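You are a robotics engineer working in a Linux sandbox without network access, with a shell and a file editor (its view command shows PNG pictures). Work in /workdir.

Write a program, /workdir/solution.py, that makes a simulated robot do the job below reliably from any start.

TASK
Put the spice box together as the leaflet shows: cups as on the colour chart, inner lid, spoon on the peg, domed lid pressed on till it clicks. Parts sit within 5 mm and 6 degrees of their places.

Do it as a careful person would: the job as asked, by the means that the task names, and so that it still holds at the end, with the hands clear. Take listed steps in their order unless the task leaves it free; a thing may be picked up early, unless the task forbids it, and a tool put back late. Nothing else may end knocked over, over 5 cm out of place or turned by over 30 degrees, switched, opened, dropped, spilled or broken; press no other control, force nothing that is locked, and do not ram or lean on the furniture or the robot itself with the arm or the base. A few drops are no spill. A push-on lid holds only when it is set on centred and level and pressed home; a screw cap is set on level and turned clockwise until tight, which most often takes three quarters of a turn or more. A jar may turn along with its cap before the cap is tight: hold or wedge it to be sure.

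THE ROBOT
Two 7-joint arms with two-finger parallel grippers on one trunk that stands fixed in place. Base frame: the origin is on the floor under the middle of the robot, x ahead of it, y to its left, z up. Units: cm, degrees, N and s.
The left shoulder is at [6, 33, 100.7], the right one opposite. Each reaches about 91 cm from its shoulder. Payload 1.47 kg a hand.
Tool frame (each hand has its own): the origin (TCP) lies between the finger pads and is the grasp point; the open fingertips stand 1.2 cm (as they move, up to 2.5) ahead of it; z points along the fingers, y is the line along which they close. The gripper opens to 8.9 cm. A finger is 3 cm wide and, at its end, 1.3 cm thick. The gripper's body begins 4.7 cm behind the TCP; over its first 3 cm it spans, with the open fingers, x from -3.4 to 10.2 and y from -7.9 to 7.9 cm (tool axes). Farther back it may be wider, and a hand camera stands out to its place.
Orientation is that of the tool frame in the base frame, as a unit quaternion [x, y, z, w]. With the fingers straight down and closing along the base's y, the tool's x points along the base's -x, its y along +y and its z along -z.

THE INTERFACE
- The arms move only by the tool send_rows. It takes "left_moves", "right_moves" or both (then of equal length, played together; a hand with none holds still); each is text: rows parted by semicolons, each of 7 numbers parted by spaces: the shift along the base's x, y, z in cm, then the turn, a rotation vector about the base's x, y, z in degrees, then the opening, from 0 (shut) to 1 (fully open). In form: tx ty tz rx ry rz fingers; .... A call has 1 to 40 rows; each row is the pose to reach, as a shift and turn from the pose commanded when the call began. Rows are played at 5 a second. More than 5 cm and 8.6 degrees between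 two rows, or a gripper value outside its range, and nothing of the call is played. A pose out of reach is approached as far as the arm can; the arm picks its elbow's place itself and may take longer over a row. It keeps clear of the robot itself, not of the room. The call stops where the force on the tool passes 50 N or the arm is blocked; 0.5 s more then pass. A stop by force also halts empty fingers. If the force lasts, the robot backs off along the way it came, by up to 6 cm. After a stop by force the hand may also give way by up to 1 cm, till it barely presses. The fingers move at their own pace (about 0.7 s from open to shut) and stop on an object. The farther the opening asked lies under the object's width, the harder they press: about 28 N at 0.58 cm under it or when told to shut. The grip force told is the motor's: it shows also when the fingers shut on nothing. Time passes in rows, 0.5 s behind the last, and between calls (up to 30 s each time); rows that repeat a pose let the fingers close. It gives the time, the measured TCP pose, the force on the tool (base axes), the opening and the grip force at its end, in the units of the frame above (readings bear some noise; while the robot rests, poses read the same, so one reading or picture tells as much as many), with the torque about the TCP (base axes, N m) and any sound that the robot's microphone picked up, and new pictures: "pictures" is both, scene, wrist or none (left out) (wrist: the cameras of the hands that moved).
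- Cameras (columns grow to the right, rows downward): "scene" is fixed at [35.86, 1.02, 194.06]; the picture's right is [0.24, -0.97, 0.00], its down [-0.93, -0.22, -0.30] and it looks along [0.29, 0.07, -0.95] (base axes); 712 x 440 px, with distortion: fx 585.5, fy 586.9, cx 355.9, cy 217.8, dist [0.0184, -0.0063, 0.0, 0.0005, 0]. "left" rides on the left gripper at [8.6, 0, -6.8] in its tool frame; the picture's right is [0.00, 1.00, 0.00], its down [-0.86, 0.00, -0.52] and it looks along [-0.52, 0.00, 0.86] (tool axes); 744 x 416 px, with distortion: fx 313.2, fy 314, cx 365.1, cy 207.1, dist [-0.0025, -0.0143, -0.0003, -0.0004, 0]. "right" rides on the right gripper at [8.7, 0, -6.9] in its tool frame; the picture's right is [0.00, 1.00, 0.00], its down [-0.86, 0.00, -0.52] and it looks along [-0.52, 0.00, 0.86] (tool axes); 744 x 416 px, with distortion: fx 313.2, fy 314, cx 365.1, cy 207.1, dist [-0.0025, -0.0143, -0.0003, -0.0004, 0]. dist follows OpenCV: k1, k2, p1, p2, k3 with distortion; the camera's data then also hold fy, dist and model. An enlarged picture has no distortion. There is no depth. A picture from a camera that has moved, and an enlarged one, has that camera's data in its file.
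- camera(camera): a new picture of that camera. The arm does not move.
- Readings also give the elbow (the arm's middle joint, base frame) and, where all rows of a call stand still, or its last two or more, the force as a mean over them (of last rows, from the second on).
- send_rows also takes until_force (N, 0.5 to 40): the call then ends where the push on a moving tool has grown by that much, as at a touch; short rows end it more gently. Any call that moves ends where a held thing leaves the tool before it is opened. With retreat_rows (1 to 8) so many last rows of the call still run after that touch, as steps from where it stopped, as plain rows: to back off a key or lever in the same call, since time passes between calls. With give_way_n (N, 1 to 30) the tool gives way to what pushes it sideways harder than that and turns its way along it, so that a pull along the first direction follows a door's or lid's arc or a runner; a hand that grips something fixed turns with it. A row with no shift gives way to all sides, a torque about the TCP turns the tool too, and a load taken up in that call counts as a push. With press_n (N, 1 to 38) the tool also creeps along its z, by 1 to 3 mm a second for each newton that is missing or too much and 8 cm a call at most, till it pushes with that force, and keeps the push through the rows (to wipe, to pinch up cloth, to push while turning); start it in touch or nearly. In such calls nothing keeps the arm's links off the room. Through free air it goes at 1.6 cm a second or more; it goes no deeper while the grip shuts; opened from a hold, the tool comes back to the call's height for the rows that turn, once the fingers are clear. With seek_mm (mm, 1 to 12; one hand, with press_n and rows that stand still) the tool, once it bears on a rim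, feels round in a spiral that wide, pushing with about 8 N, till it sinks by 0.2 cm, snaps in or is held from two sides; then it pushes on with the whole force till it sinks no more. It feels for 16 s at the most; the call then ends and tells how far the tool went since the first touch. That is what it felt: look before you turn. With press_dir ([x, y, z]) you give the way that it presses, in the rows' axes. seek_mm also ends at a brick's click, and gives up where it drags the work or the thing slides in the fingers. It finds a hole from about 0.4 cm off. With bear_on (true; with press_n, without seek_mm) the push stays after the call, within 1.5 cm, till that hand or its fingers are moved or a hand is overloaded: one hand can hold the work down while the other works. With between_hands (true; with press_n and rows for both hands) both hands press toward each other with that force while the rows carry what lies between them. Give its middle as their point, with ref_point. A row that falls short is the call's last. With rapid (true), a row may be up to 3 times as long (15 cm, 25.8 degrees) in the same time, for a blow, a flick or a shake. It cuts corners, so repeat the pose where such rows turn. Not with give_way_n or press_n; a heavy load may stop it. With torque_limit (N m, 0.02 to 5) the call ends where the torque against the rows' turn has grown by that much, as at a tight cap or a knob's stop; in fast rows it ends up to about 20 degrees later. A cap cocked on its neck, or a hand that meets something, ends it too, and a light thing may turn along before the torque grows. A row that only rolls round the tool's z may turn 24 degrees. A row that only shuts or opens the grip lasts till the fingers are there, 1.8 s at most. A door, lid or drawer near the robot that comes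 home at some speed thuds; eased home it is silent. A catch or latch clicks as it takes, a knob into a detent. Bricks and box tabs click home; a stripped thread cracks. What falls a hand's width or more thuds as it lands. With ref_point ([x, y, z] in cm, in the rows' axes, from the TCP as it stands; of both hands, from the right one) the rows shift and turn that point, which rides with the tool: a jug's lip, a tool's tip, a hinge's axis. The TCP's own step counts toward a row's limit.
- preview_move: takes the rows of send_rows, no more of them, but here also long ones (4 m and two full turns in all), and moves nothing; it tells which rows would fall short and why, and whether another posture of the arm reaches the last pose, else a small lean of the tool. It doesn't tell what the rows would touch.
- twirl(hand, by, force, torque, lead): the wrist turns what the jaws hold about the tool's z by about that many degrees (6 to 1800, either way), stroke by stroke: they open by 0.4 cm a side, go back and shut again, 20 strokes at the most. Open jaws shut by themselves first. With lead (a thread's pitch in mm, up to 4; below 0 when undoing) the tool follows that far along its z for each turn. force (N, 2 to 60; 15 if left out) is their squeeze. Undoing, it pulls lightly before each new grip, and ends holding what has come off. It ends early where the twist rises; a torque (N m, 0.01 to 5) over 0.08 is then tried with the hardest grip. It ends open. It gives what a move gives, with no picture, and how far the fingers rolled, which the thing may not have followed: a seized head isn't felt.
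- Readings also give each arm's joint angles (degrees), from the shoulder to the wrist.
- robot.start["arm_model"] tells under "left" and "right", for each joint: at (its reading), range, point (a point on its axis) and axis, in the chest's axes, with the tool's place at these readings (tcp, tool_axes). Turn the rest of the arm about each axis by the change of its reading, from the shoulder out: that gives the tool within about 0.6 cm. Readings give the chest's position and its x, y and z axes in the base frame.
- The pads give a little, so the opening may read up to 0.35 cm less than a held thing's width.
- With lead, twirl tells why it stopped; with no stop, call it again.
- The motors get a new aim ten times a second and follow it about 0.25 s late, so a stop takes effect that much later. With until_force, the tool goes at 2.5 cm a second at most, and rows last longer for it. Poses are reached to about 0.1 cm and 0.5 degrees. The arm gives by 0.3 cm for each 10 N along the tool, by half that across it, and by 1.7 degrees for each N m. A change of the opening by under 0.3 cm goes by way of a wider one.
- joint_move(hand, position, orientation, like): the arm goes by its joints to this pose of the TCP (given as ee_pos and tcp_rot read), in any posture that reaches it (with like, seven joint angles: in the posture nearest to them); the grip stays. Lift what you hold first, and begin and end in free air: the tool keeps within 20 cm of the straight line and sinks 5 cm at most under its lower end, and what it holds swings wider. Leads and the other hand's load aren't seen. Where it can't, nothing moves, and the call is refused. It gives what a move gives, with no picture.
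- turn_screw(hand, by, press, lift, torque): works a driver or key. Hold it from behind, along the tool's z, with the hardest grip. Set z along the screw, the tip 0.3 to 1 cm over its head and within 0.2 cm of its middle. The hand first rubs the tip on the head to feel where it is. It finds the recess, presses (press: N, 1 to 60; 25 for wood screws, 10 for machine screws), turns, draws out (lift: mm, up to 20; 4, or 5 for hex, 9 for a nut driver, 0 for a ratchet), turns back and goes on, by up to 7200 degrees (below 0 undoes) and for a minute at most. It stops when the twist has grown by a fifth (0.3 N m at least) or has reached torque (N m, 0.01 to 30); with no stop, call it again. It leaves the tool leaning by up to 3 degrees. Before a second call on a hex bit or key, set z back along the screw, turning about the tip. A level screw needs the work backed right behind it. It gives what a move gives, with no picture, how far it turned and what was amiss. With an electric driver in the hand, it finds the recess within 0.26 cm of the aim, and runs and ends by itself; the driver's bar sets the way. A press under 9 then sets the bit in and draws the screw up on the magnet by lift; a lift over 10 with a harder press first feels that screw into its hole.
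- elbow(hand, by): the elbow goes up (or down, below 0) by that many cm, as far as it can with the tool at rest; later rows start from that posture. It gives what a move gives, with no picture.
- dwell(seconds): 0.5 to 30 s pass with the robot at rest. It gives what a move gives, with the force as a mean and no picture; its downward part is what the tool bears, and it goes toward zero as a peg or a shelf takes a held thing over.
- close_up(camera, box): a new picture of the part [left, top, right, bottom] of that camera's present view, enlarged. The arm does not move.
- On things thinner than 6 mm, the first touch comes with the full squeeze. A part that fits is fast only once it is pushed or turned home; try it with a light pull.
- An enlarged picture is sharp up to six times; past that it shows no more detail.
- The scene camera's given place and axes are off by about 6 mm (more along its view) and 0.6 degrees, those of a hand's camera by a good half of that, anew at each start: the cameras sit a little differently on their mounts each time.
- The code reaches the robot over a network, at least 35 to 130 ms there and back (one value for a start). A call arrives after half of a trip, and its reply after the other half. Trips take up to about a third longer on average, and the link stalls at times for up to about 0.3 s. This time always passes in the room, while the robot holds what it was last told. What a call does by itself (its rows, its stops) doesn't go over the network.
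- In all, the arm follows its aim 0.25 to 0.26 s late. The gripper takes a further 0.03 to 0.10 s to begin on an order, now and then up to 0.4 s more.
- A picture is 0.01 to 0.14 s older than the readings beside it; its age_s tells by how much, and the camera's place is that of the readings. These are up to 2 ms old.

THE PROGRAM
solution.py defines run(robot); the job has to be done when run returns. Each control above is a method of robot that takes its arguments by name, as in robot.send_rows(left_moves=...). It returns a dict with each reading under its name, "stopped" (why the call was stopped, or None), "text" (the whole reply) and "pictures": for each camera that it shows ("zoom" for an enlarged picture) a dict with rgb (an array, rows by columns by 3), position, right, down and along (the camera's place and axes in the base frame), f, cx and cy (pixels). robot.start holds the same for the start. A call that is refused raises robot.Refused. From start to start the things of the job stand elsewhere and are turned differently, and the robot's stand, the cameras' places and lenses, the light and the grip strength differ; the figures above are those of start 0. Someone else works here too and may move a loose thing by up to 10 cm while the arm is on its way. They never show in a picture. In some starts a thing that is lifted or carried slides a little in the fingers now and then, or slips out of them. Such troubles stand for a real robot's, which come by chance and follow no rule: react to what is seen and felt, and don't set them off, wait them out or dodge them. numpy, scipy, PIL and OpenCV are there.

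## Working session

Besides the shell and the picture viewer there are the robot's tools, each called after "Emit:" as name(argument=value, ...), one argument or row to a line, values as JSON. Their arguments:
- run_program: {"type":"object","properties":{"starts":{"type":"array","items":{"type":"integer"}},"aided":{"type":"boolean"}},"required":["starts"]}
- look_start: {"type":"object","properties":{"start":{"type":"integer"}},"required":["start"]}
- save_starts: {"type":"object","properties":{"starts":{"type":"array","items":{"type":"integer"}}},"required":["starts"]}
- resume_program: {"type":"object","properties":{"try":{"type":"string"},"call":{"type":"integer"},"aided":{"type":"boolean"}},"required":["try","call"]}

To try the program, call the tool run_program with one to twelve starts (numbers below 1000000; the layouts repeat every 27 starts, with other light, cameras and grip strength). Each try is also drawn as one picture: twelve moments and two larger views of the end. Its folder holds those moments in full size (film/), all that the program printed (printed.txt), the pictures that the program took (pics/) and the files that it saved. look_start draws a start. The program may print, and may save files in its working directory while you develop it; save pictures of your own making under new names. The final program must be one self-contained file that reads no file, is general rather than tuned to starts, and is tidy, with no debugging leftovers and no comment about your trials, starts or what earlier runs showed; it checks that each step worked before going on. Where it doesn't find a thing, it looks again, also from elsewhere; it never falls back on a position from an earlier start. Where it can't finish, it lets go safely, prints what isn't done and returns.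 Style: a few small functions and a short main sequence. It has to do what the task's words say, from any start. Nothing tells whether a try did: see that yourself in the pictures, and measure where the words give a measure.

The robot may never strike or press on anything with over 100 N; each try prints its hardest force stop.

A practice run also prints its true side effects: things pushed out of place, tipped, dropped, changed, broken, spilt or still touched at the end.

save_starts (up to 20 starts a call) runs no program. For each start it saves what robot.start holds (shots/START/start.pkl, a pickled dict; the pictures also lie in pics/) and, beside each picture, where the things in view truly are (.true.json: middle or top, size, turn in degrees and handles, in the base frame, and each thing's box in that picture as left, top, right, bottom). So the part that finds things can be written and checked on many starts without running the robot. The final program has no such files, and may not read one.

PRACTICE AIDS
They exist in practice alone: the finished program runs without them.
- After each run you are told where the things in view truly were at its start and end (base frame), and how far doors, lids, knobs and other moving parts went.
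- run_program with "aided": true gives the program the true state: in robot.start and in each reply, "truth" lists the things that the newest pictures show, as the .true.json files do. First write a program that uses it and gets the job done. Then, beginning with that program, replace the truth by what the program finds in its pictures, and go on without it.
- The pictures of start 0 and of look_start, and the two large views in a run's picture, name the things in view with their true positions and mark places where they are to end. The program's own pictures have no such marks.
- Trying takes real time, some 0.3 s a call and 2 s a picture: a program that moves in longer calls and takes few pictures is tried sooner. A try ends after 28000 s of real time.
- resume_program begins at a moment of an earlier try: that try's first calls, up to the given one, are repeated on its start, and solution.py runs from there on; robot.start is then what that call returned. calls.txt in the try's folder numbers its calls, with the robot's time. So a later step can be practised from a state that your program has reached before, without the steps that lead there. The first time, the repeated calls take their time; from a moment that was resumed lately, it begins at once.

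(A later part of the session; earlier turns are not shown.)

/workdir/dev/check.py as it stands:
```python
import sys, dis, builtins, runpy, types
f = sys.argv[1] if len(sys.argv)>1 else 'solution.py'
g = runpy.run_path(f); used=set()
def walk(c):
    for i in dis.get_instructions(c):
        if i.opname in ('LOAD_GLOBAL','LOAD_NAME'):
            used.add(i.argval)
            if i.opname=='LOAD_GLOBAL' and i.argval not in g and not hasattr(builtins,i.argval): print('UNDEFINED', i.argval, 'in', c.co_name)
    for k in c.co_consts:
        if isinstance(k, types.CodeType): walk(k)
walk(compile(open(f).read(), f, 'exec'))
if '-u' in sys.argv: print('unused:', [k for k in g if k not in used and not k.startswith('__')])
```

```bash
cd /workdir; wc -l dev/main.py dev/tail.py; sed -n 1,330p dev/main.py
```

```text
  645 dev/main.py
   76 dev/tail.py
  721 total
"""Puts the spice box together: cups by the colour chart, inner lid, spoon on the peg, domed lid.

The left hand sets the cups, the right hand the rest; each sees with its own camera.
Lengths are in cm, angles in degrees. A pose is [x, y, z, heading, lean]: the camera side of the
hand faces along the heading, and the fingers lean that way from straight down.
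"""
from collections import namedtuple

import cv2
import numpy as np
from scipy import ndimage, optimize
from scipy.spatial.transform import Rotation

TABLE = 74.0
BOX_FLOOR, BOX_RIM, BOX_RADIUS = TABLE + 0.4, TABLE + 5.2, 8.1
CUP_HEIGHT, CUP_RADIUS = 3.4, 2.53
CUP_TOPS = BOX_FLOOR + CUP_HEIGHT
SPOON_HEIGHT, SPOON_RADIUS, SPOON_HOLE, SPOON_LENGTH = 0.9, 1.15, 0.7, 5.4

# The chart, in the leaflet's order: each cup's direction and distance from the middle of the box.
CHART = {'green': (120, 5.4), 'white': (60, 5.4), 'red': (0, 5.4), 'black': (-60, 5.4),
         'blue': (-120, 5.4), 'pink': (180, 5.4), 'yellow': (0, 0)}
SPOON_DIRECTION = -90
# The logarithms of red / green, blue / green and brightness / the picture's brightness.
TINTS = {'green': (-1.0, -0.6, -1.3), 'white': (0.07, -0.13, -0.2), 'red': (1.55, -0.15, -1.3),
         'black': (0.05, 0.0, -1.7), 'blue': (-0.68, 0.73, -1.1), 'pink': (0.77, 0.2, -0.3),
         'yellow': (0.3, -1.9, -0.8)}

# A lid's outline (radius, height over its underside), its height, and where its underside ends up.
Lid = namedtuple('Lid', 'name radius edge height seat')
INNER_LID = Lid('inner lid', 7.75, 0.3, 2.3, CUP_TOPS)
DOME = Lid('domed lid', 8.22, 1.4, 5.3, BOX_RIM - 1.0)
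LID_TOP, PEG_TOP = INNER_LID.seat + INNER_LID.edge, INNER_LID.seat + INNER_LID.height

# A grip's depth below the part's top, the opening to come with, and the widths that mean it holds.
Grip = namedtuple('Grip', 'depth opening widths')
PEG_GRIP, RING_GRIP = Grip(1.8, 3.2, (0.8, 1.6)), Grip(0.72, 3.8, (1.9, 2.6))
KNOB_GRIP, WALL_GRIP = Grip(2.1, 4.8, (2.1, 3.1)), Grip(1.8, 1.9, (0.55, 1.6))

FULL_OPENING = 8.9
SWEEP = [(68, 18), (58, 32), (80, 28), (58, 2), (78, -2), (68, 48), (64, -20)]
ATTEMPTS = 5
UP = np.array([0, 0, 1.0, 0, 0])


class Trouble(Exception):
    """A step did not work."""


def direction(angle):
    angle = np.radians(angle)
    return np.stack([np.cos(angle), np.sin(angle), 0 * angle], -1)


def azimuth(vector):
    return np.degrees(np.arctan2(vector[1], vector[0]))


def wrap(angle):
    return (angle + 180) % 360 - 180


def apart(a, b):
    return np.linalg.norm(a[..., :2] - b[..., :2], axis=-1)


def at_height(point, z):
    return np.array([point[0], point[1], z], float)


def attitude(heading, lean):
    return Rotation.from_euler('ZYX', [heading, -lean, 180], degrees=True)


RAYS = direction(np.arange(360.0))


# ---------------------------------------------------------------- seeing

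class View:
    """A picture and its camera, corrected by the mount's shift and turn in camera axes."""

    def __init__(self, picture, mount):
        axes = np.array([picture['right'], picture['down'], picture['along']])
        self.picture = picture
        self.place = picture['position'] + mount[:3] @ axes
        self.axes = Rotation.from_rotvec(mount[3:], degrees=True).as_matrix() @ axes

    def colours(self, points):
        """The colours at a two-dimensional array of points; NaN outside the picture."""
        lens = self.picture
        x, y, z = np.moveaxis((points - self.place) @ self.axes.T, -1, 0)
        x, y = x / np.maximum(z, 1), y / np.maximum(z, 1)
        k1, k2, p1, p2, k3 = lens.get('dist', np.zeros(5))
        r2 = np.minimum(x * x + y * y, 3)
        scale = 1 + r2 * (k1 + r2 * (k2 + r2 * k3))
        column = lens['cx'] + lens['f'] * (x * scale + 2 * p1 * x * y + p2 * (r2 + 2 * x * x))
        row = lens['cy'] + lens.get('fy', lens['f']) * (y * scale + 2 * p2 * x * y + p1 * (r2 + 2 * y * y))
        rgb = cv2.remap(lens['rgb'].astype(np.float32), column.astype(np.float32), row.astype(np.float32),
                        cv2.INTER_CUBIC, borderValue=[np.nan] * 3)
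        return np.maximum(rgb, 0)

    def pixel_size(self, point):
        return np.linalg.norm(point - self.place) / self.picture['f']

    def onto(self, points, z):
        """Where the lines of sight to the points meet the height z."""
        sight = points - self.place
        return self.place + sight * (z - self.place[2]) / sight[..., 2:]


def ring_scores(view, near, radius, span, cell):
    """A level grid round near, and for each cell how well a circle about it follows edges."""
    steps = np.arange(-span, span, cell)
    grid = near + np.stack(np.broadcast_arrays(steps[:, None], steps, 0), -1)
    shade = np.log(view.colours(grid) + 20)
    slope_x, slope_y = (ndimage.gaussian_filter(shade, (0.8, 0.8, 0), o) for o in ((1, 0, 0), (0, 1, 0)))
    edges = np.nan_to_num((slope_x + 1j * slope_y) ** 2).sum(-1)
    edges /= abs(edges) + 0.003
    cells = np.arange(-int(radius / cell) - 4, int(radius / cell) + 5)
    spokes = cells[:, None] + 1j * cells + 1e-9
    band = np.exp(-((abs(spokes) - radius / cell) / 1.4) ** 2)
    ring = band / band.sum() * (spokes / abs(spokes)) ** 2
    return grid, sum(cv2.filter2D(part(edges).astype(np.float32), -1, part(ring), borderType=cv2.BORDER_CONSTANT)
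                     for part in (np.real, np.imag))


def peaks(grid, scores, least):
    """The local maxima as (score, place), best first."""
    chosen = (scores == ndimage.maximum_filter(scores, 9)) & (scores > least)
    return sorted(zip(scores[chosen], grid[chosen]), key=lambda peak: -peak[0])


def trace(view, centre, radius, least=0.5):
    """Fits the bright rim near a level circle; gives its centre in space, by its size, or None."""
    offsets = np.arange(-0.6, 0.61, 0.015)
    design = np.c_[RAYS[1::3, :2], np.ones(120)]
    blur = max(0.9 * view.pixel_size(centre), 0.05) / 0.015
    size = radius
    for window in (0.3, 0.2, 0.12, 0.1):
        rgb = view.colours(centre + (size + offsets)[:, None, None] * RAYS)
        shade = np.log(rgb.reshape(len(offsets), 120, -1).mean(-1) + 40)
        ridge = np.nan_to_num(-ndimage.gaussian_filter1d(shade, blur, 0, 2) * blur ** 2)
        ridge[abs(offsets) > window] = 0
        line, weights = offsets[ridge.argmax(0)], np.tanh(ridge.max(0) / 0.03)
        fit = optimize.least_squares(lambda x: (design @ x - line) * weights, np.zeros(3),
                                     loss='cauchy', f_scale=0.03).x
        centre, size = centre + [fit[0], fit[1], 0], size + fit[2]
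    if np.mean(weights * (abs(design @ fit - line) < 0.06)) < least:
        return None
    return view.place + (centre - view.place) * radius / size


def find_circle(view, near, span, radius, heights):
    """The centre in space of the clearest level circle of this radius at about one of the heights."""
    found = []
    for z in heights:
        found += peaks(*ring_scores(view, at_height(near, z), radius, span + radius, 0.15), 0.45)[:1]
    return trace(view, max(found, key=lambda peak: peak[0])[1], radius) if found else None


def find_box(view, near, span):
    return find_circle(view, near, span, BOX_RADIUS, BOX_RIM + np.array([-0.7, 0, 0.7]))


def find_lid(lid, view, near, span):
    return find_circle(view, near, span, lid.radius, [TABLE + lid.edge, lid.seat + lid.edge])


def cup_colour(view, centre):
    """The colour inside a rim, taken from its darker pixels so that glare doesn't count."""
    rgb = view.colours(centre + np.array([1.2, 1.6, 2.0, 2.2, 2.3])[:, None, None] * RAYS[::4])
    red, green, blue = shade = np.log(np.nanpercentile(rgb, 18, axis=(0, 1)) + 10)
    tint = np.array([red - green, blue - green, shade.mean() - np.log(np.median(view.picture['rgb']) + 10)])
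    return min(TINTS, key=lambda colour: np.linalg.norm(tint - TINTS[colour]))


def find_cups(view, near, span, box):
    """The middles of the rims of the upright cups, by colour."""
    cups = {}
    scores = ring_scores(view, at_height(near, CUP_TOPS - 0.2), CUP_RADIUS, span + CUP_RADIUS, 0.15)
    for _, guess in peaks(*scores, 0.42)[:10]:
        centre = trace(view, guess, CUP_RADIUS)
        level = CUP_TOPS if apart(guess, box) < BOX_RADIUS else TABLE + CUP_HEIGHT
        if centre is None or abs(centre[2] - level) > 0.045 * (view.place[2] - level):
            continue
        centre = view.onto(centre, level)
        if all(apart(centre, other) > 4 for other in cups.values()):
            cups.setdefault(cup_colour(view, centre), centre)
    return cups


def find_spoon(view, near, span, box):
    """The top of the spoon's ring and the direction of its bowl, on the table or on the inner lid."""
    found = []
    for base in (TABLE, LID_TOP):
        level = at_height(near, base + SPOON_HEIGHT)
        cell = max(0.06, view.pixel_size(level))
        grid, ends = ring_scores(view, level, SPOON_RADIUS, span + 7, cell)
        holes = ring_scores(view, level, SPOON_HOLE, span + 7, cell)[1]
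        for ring_score, ring in peaks(grid, (ends + holes) / 2, 0.3)[:8]:
            for bowl_score, bowl in peaks(grid, ends, 0.3)[:12]:
                if abs(apart(ring, bowl) - SPOON_LENGTH) < 0.3 and (apart(ring, box) < BOX_RADIUS) == (base > TABLE):
                    found.append((2 * ring_score + bowl_score, np.r_[ring, azimuth(bowl - ring)]))
    return max(found, key=lambda spoon: spoon[0])[1] if found else None


def fit_mount(pictures, centres):
    """The mount error that makes all views of the box's rim agree, and the largest misfit left."""
    sights = []
    for picture, centre in zip(pictures, centres):
        view = View(picture, np.zeros(6))
        sights.append((centre + BOX_RADIUS * RAYS[::45] - view.place) @ view.axes.T)

    def misfits(guess):
        views = [View(picture, guess[:6]) for picture in pictures]
        rims = [view.onto(view.place + sight @ view.axes, BOX_RIM) for view, sight in zip(views, sights)]
        return np.r_[0.1 * guess[:6], apart(np.concatenate(rims), guess[6:]) - BOX_RADIUS]

    fit = optimize.least_squares(misfits, np.r_[np.zeros(6), centres[0][:2]])
    return fit.x[:6], abs(fit.fun[6:]).max()


# ---------------------------------------------------------------- moving

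class Arm:
    def __init__(self, robot, side):
        self.robot, self.side, self.reading = robot, side, robot.start
        self.mirror = np.array([1, 1 if side == 'left' else -1, 1])
        self.shoulder = self.mirror * [6, 33, 100.7]
        self.home = np.r_[self.mirror * [58, 33, 96], 0, 10]
        self.opening = FULL_OPENING
        self.mount = np.zeros(6)

    @property
    def turn(self):
        return Rotation.from_quat(self.reading[self.side + '_tcp_rot'])

    @property
    def pose(self):
        heading, pitch, _ = self.turn.as_euler('ZYX', degrees=True)
        return np.r_[self.reading[self.side + '_ee_pos'], heading, -pitch]

    @property
    def width(self):
        return self.reading[self.side + '_gripper_width']

    def bearing(self, point):
        return azimuth(point[:3] - self.shoulder)

    def reaches(self, pose):
        along = attitude(*pose[3:]).apply([0, 0, 1])
        wrist = pose[:3] - 24.7 * along - self.shoulder
        return np.hypot(np.linalg.norm(np.cross(wrist, along)) - 7.6, wrist @ along) < 63.8

    def unfold(self):
        """Goes to the home pose in the posture that has the camera facing away from the robot."""
        self.reading = self.robot.joint_move(hand=self.side, position=self.home[:3].tolist(), like=[0, 3, 0, 117, 0, 50, 0],
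                                             orientation=attitude(*self.home[3:]).as_quat().tolist())

    def play(self, rows, **options):
        text = ';'.join(' '.join('%.3f' % v for v in [*row, self.opening / FULL_OPENING]) for row in rows)
        self.reading = self.robot.send_rows(**{self.side + '_moves': text}, **options)
        return bool(self.reading['stopped'])

    def glide(self, goal, step, **options):
        """Moves in a line, starting and ending gently; tells whether it was stopped on the way."""
        start, change = self.pose, goal - self.pose
        count = int(max(np.linalg.norm(change[:3]) / step, np.linalg.norm(change[3:]) / 5)) + 2
        if count > 26:
            return self.glide(start + change / 2, step, **options) or self.glide(goal, step, **options)
        shares = (1 - np.cos(np.linspace(0, np.pi, count + 1)[1:])) / 2
        turns = [attitude(*(start + share * change)[3:]) * self.turn.inv() for share in shares]
        return self.play([np.r_[share * change[:3], turn.as_rotvec(degrees=True)]
                          for share, turn in zip(shares, turns)], **options)

    def move(self, goal, step=2.5):
        if self.glide(goal, step):
            raise Trouble(self.reading['stopped'])

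    def feel(self, goal, force=3):
        """Moves slowly and stops at a touch; tells whether there was one."""
        return self.glide(goal, 0.3, until_force=force)

    def rise(self, z):
        self.glide(self.pose + max(z - self.pose[2], 0) * UP, 1.2)

    def grip(self, opening):
        self.opening = opening
        self.play(np.zeros((2, 6)))

    def view(self):
        return View(self.robot.camera(camera=self.side)['pictures'][self.side], self.mount)

    def look(self, spot, distance, swing=0, lean=None):
        """A view from this distance with the spot in the middle of the picture."""
        heading = self.bearing(spot) + swing
        least = np.clip(apart(spot, self.shoulder) - 36, 12, 30) if lean is None else lean
        for lean in np.arange(least, 60, 2):
            camera_to_spot = attitude(heading, lean).apply([8.65 - 0.52 * distance, 0, 0.855 * distance - 6.85])
            pose = np.r_[at_height(spot, BOX_RIM) - camera_to_spot, heading, lean]
            if self.reaches(pose):
                break
        self.opening = FULL_OPENING
        self.move(pose)
        return self.view()


def locate(arm, seen, name, find, distance):
    """Finds a thing in a close view: where it was last seen, else after wide views of the table."""
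    sweep = [arm.mirror * [x, y, TABLE] for x, y in SWEEP]
    guess = seen.get(name)
    for _ in range(2 * len(sweep)):
        if guess is not None:
            found = find(arm.look(guess, distance), guess, 13)
            if found is not None and apart(found, guess) < 3:
                seen[name] = found
                seen.setdefault(name + ' at first', found)
                return found
            guess = found
        elif sweep:
            spot = sweep.pop(0)
            guess = find(arm.look(spot, 35), spot, 30)
    raise Trouble(f'the {name} is not to be seen')


def locate_box(arm, seen):
    def find(view, near, span):
        centre = find_box(view, near, span)
        return None if centre is None else view.onto(centre, BOX_RIM)
```

```bash
cd /workdir; sed -n 330,800p dev/main.py
```

```text
        return None if centre is None else view.onto(centre, BOX_RIM)
    return locate(arm, seen, 'box', find, 21)


def calibrate(arm, seen):
    """Measures how the camera sits on the hand, from views of the box's rim."""
    box = locate_box(arm, seen)
    pictures, centres = [], []
    for aside, distance, swing, lean in ((0, 21, -45, 28), (-13, 29, 0, 30), (0, 21, 0, 8),
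                                         (13, 29, 0, 30), (0, 21, 45, 28), (0, 21, 0, 30)):
        spot = box + aside * direction(arm.bearing(box) + 90)
        picture = arm.look(spot, distance, swing, lean).picture
        centre = find_box(View(picture, np.zeros(6)), box, 4)
        if centre is not None:
            pictures.append(picture)
            centres.append(centre)
    mount, misfit = fit_mount(pictures, centres) if len(pictures) >= 5 else (None, np.inf)
    if misfit > 0.2:
        raise Trouble('the views of the box disagree')
    arm.mount = mount
    return True


# ---------------------------------------------------------------- handling

def grip_pose(top, heading, lean, depth, side=0):
    """The pose with the pads this deep below top: astride it, or on the cup's wall at that side."""
    slant = np.radians(max(lean, 0.1))
    behind, ahead = depth * np.tan(slant), min(depth / np.tan(slant), 3 * np.cos(slant))
    half_chord = (behind + ahead) / 2
    across = 1.2 + np.sqrt(2.5 ** 2 - half_chord ** 2) / 2
    corner = top - [0, 0, depth] + (behind - half_chord) * direction(heading) + side * across * direction(heading + 90)
    return np.r_[corner - attitude(heading, lean).apply([-1.5, 0, 2.5]), heading, lean]


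def finger_room(top, heading, side, box, others):
    """How far the finger outside a cup stays from the box's wall and from the other cups."""
    finger = np.array([top + out * direction(heading + 90 * side) + along * direction(heading)
                       for out in (2.7, 3.5, 4.5) for along in (-1.8, 0, 1.8)])
    from_wall = (apart(finger, box) - BOX_RADIUS) * np.sign(apart(top, box) - BOX_RADIUS) - 0.5
    return min([from_wall.min()] + [apart(finger, other).min() - 2.6 for other in others])


def plan(arm, ends, depth, sides=(0,)):
    """The poses to pick and to set down, with one lean and as upright as reach and room allow.

    Each end is the part's top there and a function from a side to the (cost, heading) choices.
    """
    plans = []
    for side in sides:
        choices = [sorted(options(side)) for _, options in ends]
        for lean in range(0, 52, 3):
            picks = []
            for (top, _), options in zip(ends, choices):
                poses = ((cost, grip_pose(top, heading, lean, depth(lean), side)) for cost, heading in options)
                picks.append(next((p for p in poses if arm.reaches(p[1]) and arm.reaches(p[1] + 6 * UP)), None))
            if None not in picks:
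                plans.append((lean + sum(cost for cost, _ in picks), [pose for _, pose in picks]))
    if not plans:
        raise Trouble('out of reach')
    return min(plans, key=lambda option: option[0])[1]


def pick(arm, pose, grip):
    arm.opening = grip.opening
    arm.move(pose + 4.5 * UP if pose[2] > 79 else np.r_[at_height(pose, 83), pose[3:]])
    arm.feel(pose + (grip.depth + 0.4) * UP)
    if arm.feel(pose) and arm.pose[2] > pose[2] + 0.3:
        raise Trouble('something is in the way of the fingers')
    arm.grip(0)
    if not grip.widths[0] < arm.width < grip.widths[1]:
        raise Trouble('the grip missed')


def carry(arm, pose):
    """Takes the held part up to the height of the pose, then over to it."""
    arm.rise(pose[2])
    if arm.width > 0.3:
        arm.move(pose, 2)
    if arm.width < 0.3:
        raise Trouble('the part slipped out')


def check_box(view, box):
    centre = trace(view, box, BOX_RADIUS, 0.2)
    if centre is None or apart(view.onto(centre, BOX_RIM), box) > 0.35:
        raise Trouble('the box has moved')


def lower(arm, pose, clear):
    """Lowers the part to the pose from clear above it; if it lands on an edge, tries a little aside."""
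    for nudge in [np.zeros(3), *(0.22 * direction(arm.pose[3] + np.array([0, 180, 90, 270, 45, 225, 135, 315])))]:
        aim = pose + np.r_[nudge, 0, 0]
        arm.move(aim + (clear + 0.3) * UP, 0.6)
        arm.move(aim + clear * UP, 0.3)
        arm.feel(aim, 2.5)
        if arm.width < 0.3:
            raise Trouble('the part slipped out')
        if arm.pose[2] < pose[2] + 0.6:
            return
        arm.rise(pose[2] + clear)
    raise Trouble('the part does not go in')


def transfer(arm, start, grip, put):
    """Picks a part up and has put() set it down; if that fails, the part goes back. Ends clear of it."""
    lifted = False
    try:
        pick(arm, start, grip)
        lifted = True
        put()
    except Trouble:
        if lifted and arm.width > 0.3:
            carry(arm, np.r_[at_height(start, max(arm.pose[2], start[2] + 6.5)), start[3:]])
            arm.feel(start - 0.3 * UP)
        raise
    finally:
        arm.grip(grip.opening)
        arm.rise(max(arm.pose[2] + 3.5, 84))


def beside(arm, pose):
    """The pose swung about the shoulder, so that the held part doesn't hide the box."""
    swing = Rotation.from_euler('z', -11, degrees=True)
    return np.r_[arm.shoulder + swing.apply(pose[:3] - arm.shoulder), pose[3] - 11, pose[4]]


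# ---------------------------------------------------------------- the steps

def slot(box, colour):
    angle, distance = CHART[colour]
    return at_height(box + distance * direction(angle), CUP_TOPS)


def clearance(spots, box, others):
    """The gap between a cup at each spot and the box's wall or the nearest other cup."""
    return np.min([5.5 - apart(spots, box)] + [apart(spots, other) - 5.2 for other in others], axis=0)


def move_cup(arm, cup, goal, box, others):
    """Pinches a cup's wall and sets it down at the goal."""
    def headings(top, others):
        return lambda side: [(abs(swing) / 20 + 60 * max(0, 0.3 - finger_room(top, heading, side, box, others)), heading)
                             for swing in range(-80, 81, 10) for heading in [arm.bearing(top) + swing]]

    # Between six neighbours there is no room for a finger: that cup is held high and let slide home.
    hemmed_in = sum(apart(goal, other) < 6 for other in others) > 4
    def depth(lean):
        return min(1.0 + 0.03 * lean, WALL_GRIP.depth) if hemmed_in else WALL_GRIP.depth

    ends = [(cup, headings(cup, others)), (goal, headings(goal, [] if hemmed_in else others))]
    start, end = plan(arm, ends, depth, (1, -1))
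    spots = goal + np.r_[0.15 * RAYS[::30], 0.3 * RAYS[::30], np.zeros((1, 3))]
    entry = spots[np.argmax(clearance(spots, box, others) - 0.2 * apart(spots, goal))]

    def put():
        lift = BOX_RIM + 0.8 + CUP_HEIGHT - goal[2]
        carry(arm, end + lift * UP)
        view = arm.view()
        check_box(view, box)
        expected = goal + arm.pose[:3] - end[:3]
        held = trace(view, expected, CUP_RADIUS, 0.25)
        if held is None or np.linalg.norm(held - expected) > 0.8:
            raise Trouble('the cup sits askew in the fingers')
        pose = end + np.r_[expected - view.onto(held, expected[2]), 0, 0]
        above = depth(end[4]) + 0.15 if hemmed_in else 0.3
        lower(arm, pose + np.r_[entry - goal, 0, 0] + above * UP, lift - above - 0.4)
        if not hemmed_in:
            arm.feel(pose + 0.3 * UP)
            arm.feel(pose - 0.3 * UP, 2)

    transfer(arm, start, WALL_GRIP, put)


def set_cups(arm, seen):
    """Sets the next cup that is not in its place; true once all are."""
    box = locate_box(arm, seen)
    cups = {c: p for c, p in find_cups(arm.view(), box, 9, box).items() if apart(p, box) < BOX_RADIUS}
    seen.update({colour + ' cup': centre for colour, centre in cups.items()})
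    for colour in CHART:
        goal = slot(box, colour)
        if colour in cups and apart(cups[colour], goal) < 0.35:
            continue
        around = {}

        def find(view, near, span):
            around.clear()
            around.update(find_cups(view, near, span, box))
            seen.update({other + ' cup': centre for other, centre in around.items()})
            return around.get(colour)

        cup = locate(arm, seen, colour + ' cup', find, 17)
        if apart(cup, goal) >= 0.35:
            move_cup(arm, cup, goal, box, [p for c, p in {**around, **cups}.items() if c != colour])
            seen[colour + ' cup'] = goal
            return False
    return True


def lid_poses(arm, lid, centre, box, grip):
    tops = [centre + [0, 0, lid.height - lid.edge], at_height(box, lid.seat + lid.height)]
    return plan(arm, [(top, lambda side, top=top: [(0, arm.bearing(top))]) for top in tops], lambda lean: grip.depth)


def locate_lid(arm, seen, lid):
    def find(view, near, span):
        centre = find_lid(lid, view, near, span)
        for z in (TABLE + lid.edge, lid.seat + lid.edge):
            if centre is not None and abs(centre[2] - z) < 0.025 * (view.place[2] - z):
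                return view.onto(centre, z)
    return locate(arm, seen, lid.name, find, 19)


def is_seated(lid, centre, box):
    return apart(centre, box) < 0.5 and abs(centre[2] - lid.seat - lid.edge) < 0.3


def set_inner_lid(arm, seen):
    """Lays the inner lid on the cups, by its peg; true if it lies there."""
    box = locate_box(arm, seen)
    centre = locate_lid(arm, seen, INNER_LID)
    if is_seated(INNER_LID, centre, box):
        return True
    start, end = lid_poses(arm, INNER_LID, centre, box, PEG_GRIP)

    def put():
        carry(arm, beside(arm, end + 2.6 * UP))
        check_box(arm.view(), box)
        carry(arm, end + 2.6 * UP)
        lower(arm, end - 0.3 * UP, 2.2)

    transfer(arm, start, PEG_GRIP, put)
    seen[INNER_LID.name] = box
    return False


def set_spoon(arm, seen):
    """Slips the spoon's ring over the peg; true if it lies there and points as on the leaflet."""
    box = locate_box(arm, seen)
    peg = locate_lid(arm, seen, INNER_LID)
    spoon = locate(arm, seen, 'spoon', lambda view, near, span: find_spoon(view, near, span, box), 17)
    if apart(spoon, peg) < 0.4 and abs(wrap(spoon[3] - SPOON_DIRECTION)) < 3:
        return True
    # The handle passes between the fingers, a little off their middle where that helps the reach.
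    goal = at_height(peg, LID_TOP + SPOON_HEIGHT)
    hold = min((160, 180, 200, -20, 0, 20), key=lambda a: max(abs(wrap(spoon[3] + a - arm.bearing(spoon))),
                                                             abs(wrap(SPOON_DIRECTION + a - arm.bearing(goal)))))
    ends = [(spoon[:3], lambda side: [(0, wrap(spoon[3] + hold))]), (goal, lambda side: [(0, wrap(SPOON_DIRECTION + hold))])]
    start, end = plan(arm, ends, lambda lean: RING_GRIP.depth)

    def put():
        carry(arm, end + 2.9 * UP)
        check_box(arm.view(), box)
        lower(arm, end - 0.1 * UP, 2.5)

    transfer(arm, start, RING_GRIP, put)
    seen['spoon'] = goal
    return False


def set_dome(arm, seen):
    """Presses the domed lid on till it clicks; true once it has and sits on the box."""
    box = locate_box(arm, seen)
    centre = locate_lid(arm, seen, DOME)
    start, end = lid_poses(arm, DOME, centre, box, KNOB_GRIP)

    def put():
        carry(arm, beside(arm, end + 2.8 * UP))
        check_box(arm.view(), box)
        carry(arm, end + 2.8 * UP)
        arm.move(end + 1.6 * UP, 0.4)
        arm.move(end + 1.3 * UP, 0.3)
        arm.feel(end - 2 * UP, 33)
        if not any(sound in arm.reading['text'].partition('heard:')[2] for sound in ('snap', 'click')):
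            raise Trouble('the lid did not click')
        arm.feel(arm.pose + 0.3 * UP, 40)

    transfer(arm, start, KNOB_GRIP, put)
    seen[DOME.name] = box
    return is_seated(DOME, locate_lid(arm, seen, DOME), box)


def achieve(step, arm, seen, rounds):
    """Repeats a step until it reports that its result is there."""
    last = 'it did not come out right'
    for _ in range(rounds):
        try:
            if step(arm, seen):
                return
        except Trouble as trouble:
            last = str(trouble)
            print(f'{step.__name__}: {last}')
            arm.rise(85)
    raise Trouble(last)


def run(robot):
    left, right = Arm(robot, 'left'), Arm(robot, 'right')
    steps = [('setting up the right camera', calibrate, right, 3), ('setting up the left camera', calibrate, left, 3),
             ('the cups', set_cups, left, len(CHART) + ATTEMPTS + 1), ('the inner lid', set_inner_lid, right, ATTEMPTS),
             ('the spoon', set_spoon, right, ATTEMPTS), ('the domed lid', set_dome, right, ATTEMPTS)]
    seen = {}
    left.unfold()
    right.unfold()
    try:
        while steps:
            _, step, arm, rounds = steps[0]
            achieve(step, arm, seen, rounds)
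            steps.pop(0)
            if not steps or steps[0][2] is not arm:
                arm.glide(arm.home, 2.5)
        print('The spice box is put together.')
    except (Trouble, robot.Refused) as trouble:
        print(f'Stopped: {trouble}. Not done:', ', '.join(step[0] for step in steps))
        arm.rise(88)
        arm.glide(arm.home, 2.5)
```

```bash
cd /workdir; cat dev/tail.py; cat dev/build.sh; cat dev/t7.py; ls dev runs; nproc
```

```text
# ======== dev tail
import pickle, time, sys
class Spy:
    def __init__(s, robot, n): s.robot, s.n, s.start, s.Refused, s.k, s.truth, s.t = robot, n, robot.start, robot.Refused, 0, {}, 0; s.last = robot.start
    def __getattr__(s, k):
        f = getattr(s.robot, k)
        def g(**kw):
            s.k += 1
            if s.k > s.n: raise RuntimeError('budget')
            r = f(**kw); s.t = r.get('time', s.t)
            if r.get('truth'): s.truth = {t['name'].split()[0]: t for t in r['truth']}
            if k == 'camera':
                fr = sys._getframe(); names = []
                while fr: names.append(fr.f_code.co_name); fr = fr.f_back
                tag = '.'.join(n for n in names[::-1] if n.startswith(('set_','locate_','calib','put','right_','stand')))
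                pickle.dump(dict(r['pictures'][kw['camera']], mount=ARMS[kw['camera']].mount, reading=dict({k:v for k,v in s.last.items() if k!='pictures'}, truth=r.get('truth', []))), open('p%03d_%s.pkl' % (s.k, tag), 'wb'))
            else: s.last = r
            if r.get('stopped') and 'as much as was asked' not in r['stopped']: log('STOP', r['stopped'][:110])
            if 'heard' in r['text']: log('HEARD', r['text'].partition('heard:')[2][:40].strip())
            return r
        return g
ARMS = {}; LOG = open('log.txt', 'w'); SPY = [None]
def log(*a): print('%3d %5.1f' % (SPY[0].k, SPY[0].t), *[np.round(x, 2) if isinstance(x, (np.ndarray, float)) else x for x in a], file=LOG, flush=True)
np.set_printoptions(suppress=True, linewidth=200)
def wrapf(name, after=None, before=None):
    f = globals()[name]
    def g(*a, **k):
        if before: before(*a, **k)
        try: r = f(*a, **k)
        except Trouble as e: log('TROUBLE', name, str(e)[:90]); raise
        if after: after(r, *a, **k)
        return r
    g.__name__ = name; globals()[name] = g
KEY = {'box': 'round', 'inner': 'brass', 'spoon': 'spice'}
def true_xy(name):
    k = name.split()[0]; t = SPY[0].truth.get(KEY.get(k, k))
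    if t is None: return None
    return np.array(t['centre'])-(2.7*direction(t['yaw']) if k == 'spoon' else 0)
def _loc(r, arm, seen, name, *a):
    t = true_xy(name); log('located', name, r, *(['err', (r[:2]-t[:2])] if t is not None else []))
wrapf('locate', _loc)
wrapf('fit_mount', lambda r, p, c: log('mount', r[0], float(r[1]), len(p)))
wrapf('plan', lambda r, *a: log('plan', *r))
wrapf('pick', lambda r, arm, pose, grip: log('picked', arm.pose-pose, 'w', arm.width, 'f', arm.reading[arm.side+'_finger_force']))
wrapf('lower', lambda r, arm, pose, clear: log('lowered', arm.pose-pose))
wrapf('carry')
def _cb(view, box):
    c = trace(view, box, BOX_RADIUS, 0); log('check_box', (view.onto(c, BOX_RIM)-box)[:2], 'dz', float(c[2]-BOX_RIM))
wrapf('check_box', before=_cb)
def _cups(r, view, near, span, box):
    if span == 9: log('in box', *['%s %s' % (c, np.round((p-slot(box, c))[:2], 2)) for c, p in r.items() if apart(p, box) < 8])
wrapf('find_cups', _cups)
def _tr(r, view, centre, radius, least=0.5):
    if least == 0.25:
        T = [t for t in SPY[0].truth.values() if 'cup' in t['name'] and t['centre'][2] > 79]
        log('held', None if r is None else (view.onto(r, centre[2])-centre)[:2], None if r is None else float(r[2]-centre[2]), *(['true', np.array(T[0]['centre'])+[0,0,1.7]-centre, T[0]['tilt']] if T else []))
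wrapf('trace', _tr)
_init = Arm.__init__
def init(self, robot, side): _init(self, robot, side); ARMS[side] = self
Arm.__init__ = init
_feel = Arm.feel
def feel(self, goal, force=3):
    r = _feel(self, goal, force)
    if r: log('  touch', force, (self.pose-goal)[:3], 'F', self.reading[self.side+'_contact_force'], self.reading[self.side+'_wrist_torque'])
    return r
Arm.feel = feel
_move = Arm.move
def move(self, goal, step=2.5):
    _move(self, goal, step); e = self.pose-goal; q = self.reading[self.side+'_joint angles']
    if np.linalg.norm(e[:3]) > 0.45 or abs(e[3:]).max() > 1.5 or abs(q[5]) < 8 or abs(q[2]) > 60: log('  off', e, 'goal', goal, 'q', q)
Arm.move = move
_run = run
def run(robot):
    SPY[0] = Spy(robot, 900); _run(SPY[0]); log('end')
#!/bin/bash
cd /workdir; cat dev/main.py dev/tail.py $1 > solution.py; (cd /tmp; python3 /workdir/dev/check.py /workdir/solution.py)
import sys,time,os,glob,pickle; sys.path.insert(0,'dev')
from main import *
np.set_printoptions(precision=2,suppress=True,linewidth=200)
load=lambda f: pickle.load(open(f,'rb'))
M=load('dev/mounts.pkl'); bad=0; n=0; S=[]
for run in sorted(glob.glob('runs/01[567]_*')):
    def get(name,side,cal=True):
        p=load(f'{run}/{name}.pkl'); return View(p,M[run,side]*cal),{t['name'].split()[0]:t for t in p['reading']['truth']}
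    box=np.array(get('cal_left0','left')[1]['round']['centre'])
    for name,side,spot in (('sur_left0','left',[68,18,74]),('sur_right0','right',[68,-18,74]),('cal_left0','left',box)):
        v,T=get(name,side,False); c=find_box(v,np.array(spot),30 if 'sur' in name else 13)
        if c is None or apart(v.onto(c,79.2),box)>1.2: print(run,name,'box',c)
    for name in ('sur_left0','hov_green','hov_white','hov_black'):
        v,T=get(name,'left'); k=name[4:]; cups=find_cups(v,np.array([68,18,74]) if 'sur' in name else np.array(T[k]['centre']),30 if 'sur' in name else 13,box); n+=len(cups)
        for c,p in cups.items():
            if c not in T or apart(p,np.array(T[c]['centre']))>0.5: print(run,name,'wrong',c,p,[k for k in T if apart(p,np.array(T[k]['centre']))<2])
        if 'hov' in name and k not in cups: print(run,name,'missed')
    for lid,k in ((INNER_LID,'brass'),(DOME,'domed')):
        for name in ('sur_right0','hov_'+k):
            v,T=get(name,'right'); C=np.array(T[k]['centre']); c=find_lid(lid,v,np.array([68,-18,74]) if 'sur' in name else C,30 if 'sur' in name else 13)
            if c is None or apart(c,C)>0.6 or abs(c[2]-74-lid.edge)>0.025*(v.place[2]-c[2]): print(run,name,k,c,C)
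    for name in ('sur_right0','hov_spice'):
        v,T=get(name,'right'); t=T.get('spice')
        if t is None: continue
        C=np.array(t['centre'])-2.7*direction(t['yaw']); s=find_spoon(v,np.array([68,-18,74]) if 'sur' in name else C,30 if 'sur' in name else 13,box)
        if s is None or apart(s,C)>0.5: print(run,name,'spoon',s,C)
        elif 'hov' in name: S.append([*(s[:2]-C[:2]),s[3]-t['yaw']])
print(n,np.mean(S,0),np.std(S,0))
dev:
build.sh
c1.py
check.py
d1.py
e1.py
e2.py
e3.py
e4.py
e5.py
e6.py
e7.py
e8.py
e9.py
found.pkl
lib0.py
main.py
mont.py
mounts.pkl
t1.py
t2.py
t3.py
t4.py
t5.py
t6.py
t7.py
tail.py
v0.py
v1.py

runs:
003_start24
004_start24
005_start24
006_start9
007_start3
008_start24
009_start24
010_start24
011_start24
012_start3
013_start5
015_start100
015_start101
015_start102
015_start103
015_start104
015_start105
015_start106
015_start107
016_start108
016_start109
016_start110
016_start111
016_start112
016_start113
016_start114
016_start115
016_start116
016_start117
017_start118
017_start119
017_start120
017_start121
017_start122
017_start123
017_start124
017_start125
017_start126
018_start3
019_start3
2
```

```bash
cd /workdir; ls runs/012_start3 | head -80; cat dev/mont.py; ls runs/015_start100
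```

```text
01_hover_green.pkl
01_hover_green.png
01z_hover_green.pkl
01z_hover_green.png
02_held_green.pkl
02_held_green.png
02z_held_green.pkl
02z_held_green.png
03_heldbox_round.pkl
03_heldbox_round.png
03z_heldbox_round.pkl
03z_heldbox_round.png
04_placed_green.pkl
04_placed_green.png
05_placedbox_round.pkl
05_placedbox_round.png
05z_placedbox_round.pkl
05z_placedbox_round.png
06_hover_white.pkl
06_hover_white.png
06z_hover_white.pkl
06z_hover_white.png
07_held_white.pkl
07_held_white.png
07z_held_white.pkl
07z_held_white.png
08_heldbox_round.pkl
08_heldbox_round.png
08z_heldbox_round.pkl
08z_heldbox_round.png
09_placed_white.pkl
09_placed_white.png
10_placedbox_round.pkl
10_placedbox_round.png
10z_placedbox_round.pkl
10z_placedbox_round.png
11_hover_red.pkl
11_hover_red.png
11z_hover_red.pkl
11z_hover_red.png
12_held_red.pkl
12_held_red.png
12z_held_red.pkl
12z_held_red.png
13_heldbox_round.pkl
13_heldbox_round.png
13z_heldbox_round.pkl
13z_heldbox_round.png
14_placed_red.pkl
14_placed_red.png
15_placedbox_round.pkl
15_placedbox_round.png
15z_placedbox_round.pkl
15z_placedbox_round.png
16_hover_black.pkl
16_hover_black.png
16z_hover_black.pkl
16z_hover_black.png
17_held_black.pkl
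17_held_black.png
17z_held_black.pkl
17z_held_black.png
18_heldbox_round.pkl
18_heldbox_round.png
18z_heldbox_round.pkl
18z_heldbox_round.png
19_placed_black.pkl
19_placed_black.png
20_placedbox_round.pkl
20_placedbox_round.png
20z_placedbox_round.pkl
20z_placedbox_round.png
21_hover_blue.pkl
21_hover_blue.png
21z_hover_blue.pkl
21z_hover_blue.png
22_held_blue.pkl
22_held_blue.png
22z_held_blue.pkl
22z_held_blue.png
import sys, cv2, numpy as np
# usage: mont.py out cols cellw cellh files...
out, cols, W, Hh = sys.argv[1], *map(int, sys.argv[2:5]); fs = sys.argv[5:]
cells=[]
for f in fs:
    im=cv2.imread(f); s=min(W/im.shape[1],Hh/im.shape[0]); im=cv2.resize(im,None,fx=s,fy=s,interpolation=cv2.INTER_AREA)
    o=np.zeros((Hh,W,3),np.uint8); o[:min(Hh,im.shape[0]),:min(W,im.shape[1])]=im[:Hh,:W]
    lab='/'.join(f.split('/')[-2:])[-34:-4]
    cv2.putText(o,lab,(3,12),0,0.4,(0,255,255),1); cells.append(o)
while len(cells)%cols: cells.append(np.zeros((Hh,W,3),np.uint8))
cv2.imwrite(out,np.vstack([np.hstack(cells[i:i+cols]) for i in range(0,len(cells),cols)]))
cal_left0.pkl
cal_left0.png
cal_left1.pkl
cal_left1.png
cal_left2.pkl
cal_left2.png
cal_left3.pkl
cal_left3.png
cal_left4.pkl
cal_left4.png
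cal_left5.pkl
cal_left5.png
cal_right0.pkl
cal_right0.png
cal_right1.pkl
cal_right1.png
cal_right2.pkl
cal_right2.png
cal_right3.pkl
cal_right3.png
cal_right4.pkl
cal_right4.png
cal_right5.pkl
cal_right5.png
calls.txt
chart.pkl
chart.png
film
film.png
hov_black.pkl
hov_black.png
hov_brass.pkl
hov_brass.png
hov_domed.pkl
hov_domed.png
hov_green.pkl
hov_green.png
hov_spice.pkl
hov_spice.png
hov_white.pkl
hov_white.png
pics
printed.txt
solution.py
sur_left0.pkl
sur_left0.png
sur_left1.pkl
sur_left1.png
sur_right0.pkl
sur_right0.png
```

```bash
cd /workdir; ls runs/012_start3/*.png | tail -32 | grep -v 'z_' ; python3 dev/mont.py pics/m1.png 3 496 277 $(ls runs/012_start3/[3-9]*.png | grep -v 'z_' | tail -12)
```

```text
runs/012_start3/34_placed_yellow.png
runs/012_start3/35_placedbox_round.png
runs/012_start3/36_hover_brass.png
runs/012_start3/37_held_brass.png
runs/012_start3/38_placed_brass.png
runs/012_start3/39_peg_brass.png
runs/012_start3/40_hover_spice.png
runs/012_start3/41_held_spice.png
runs/012_start3/42_aligned_brass.png
runs/012_start3/43_placed_spice.png
runs/012_start3/44_hover_domed.png
runs/012_start3/45_held_domed.png
runs/012_start3/46_touch_domed.png
runs/012_start3/47_pressed_domed.png
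runs/012_start3/48_pulled_round.png
runs/012_start3/49_placed_domed.png
runs/012_start3/film.png
runs/012_start3/sl.png
runs/012_start3/sr.png
```

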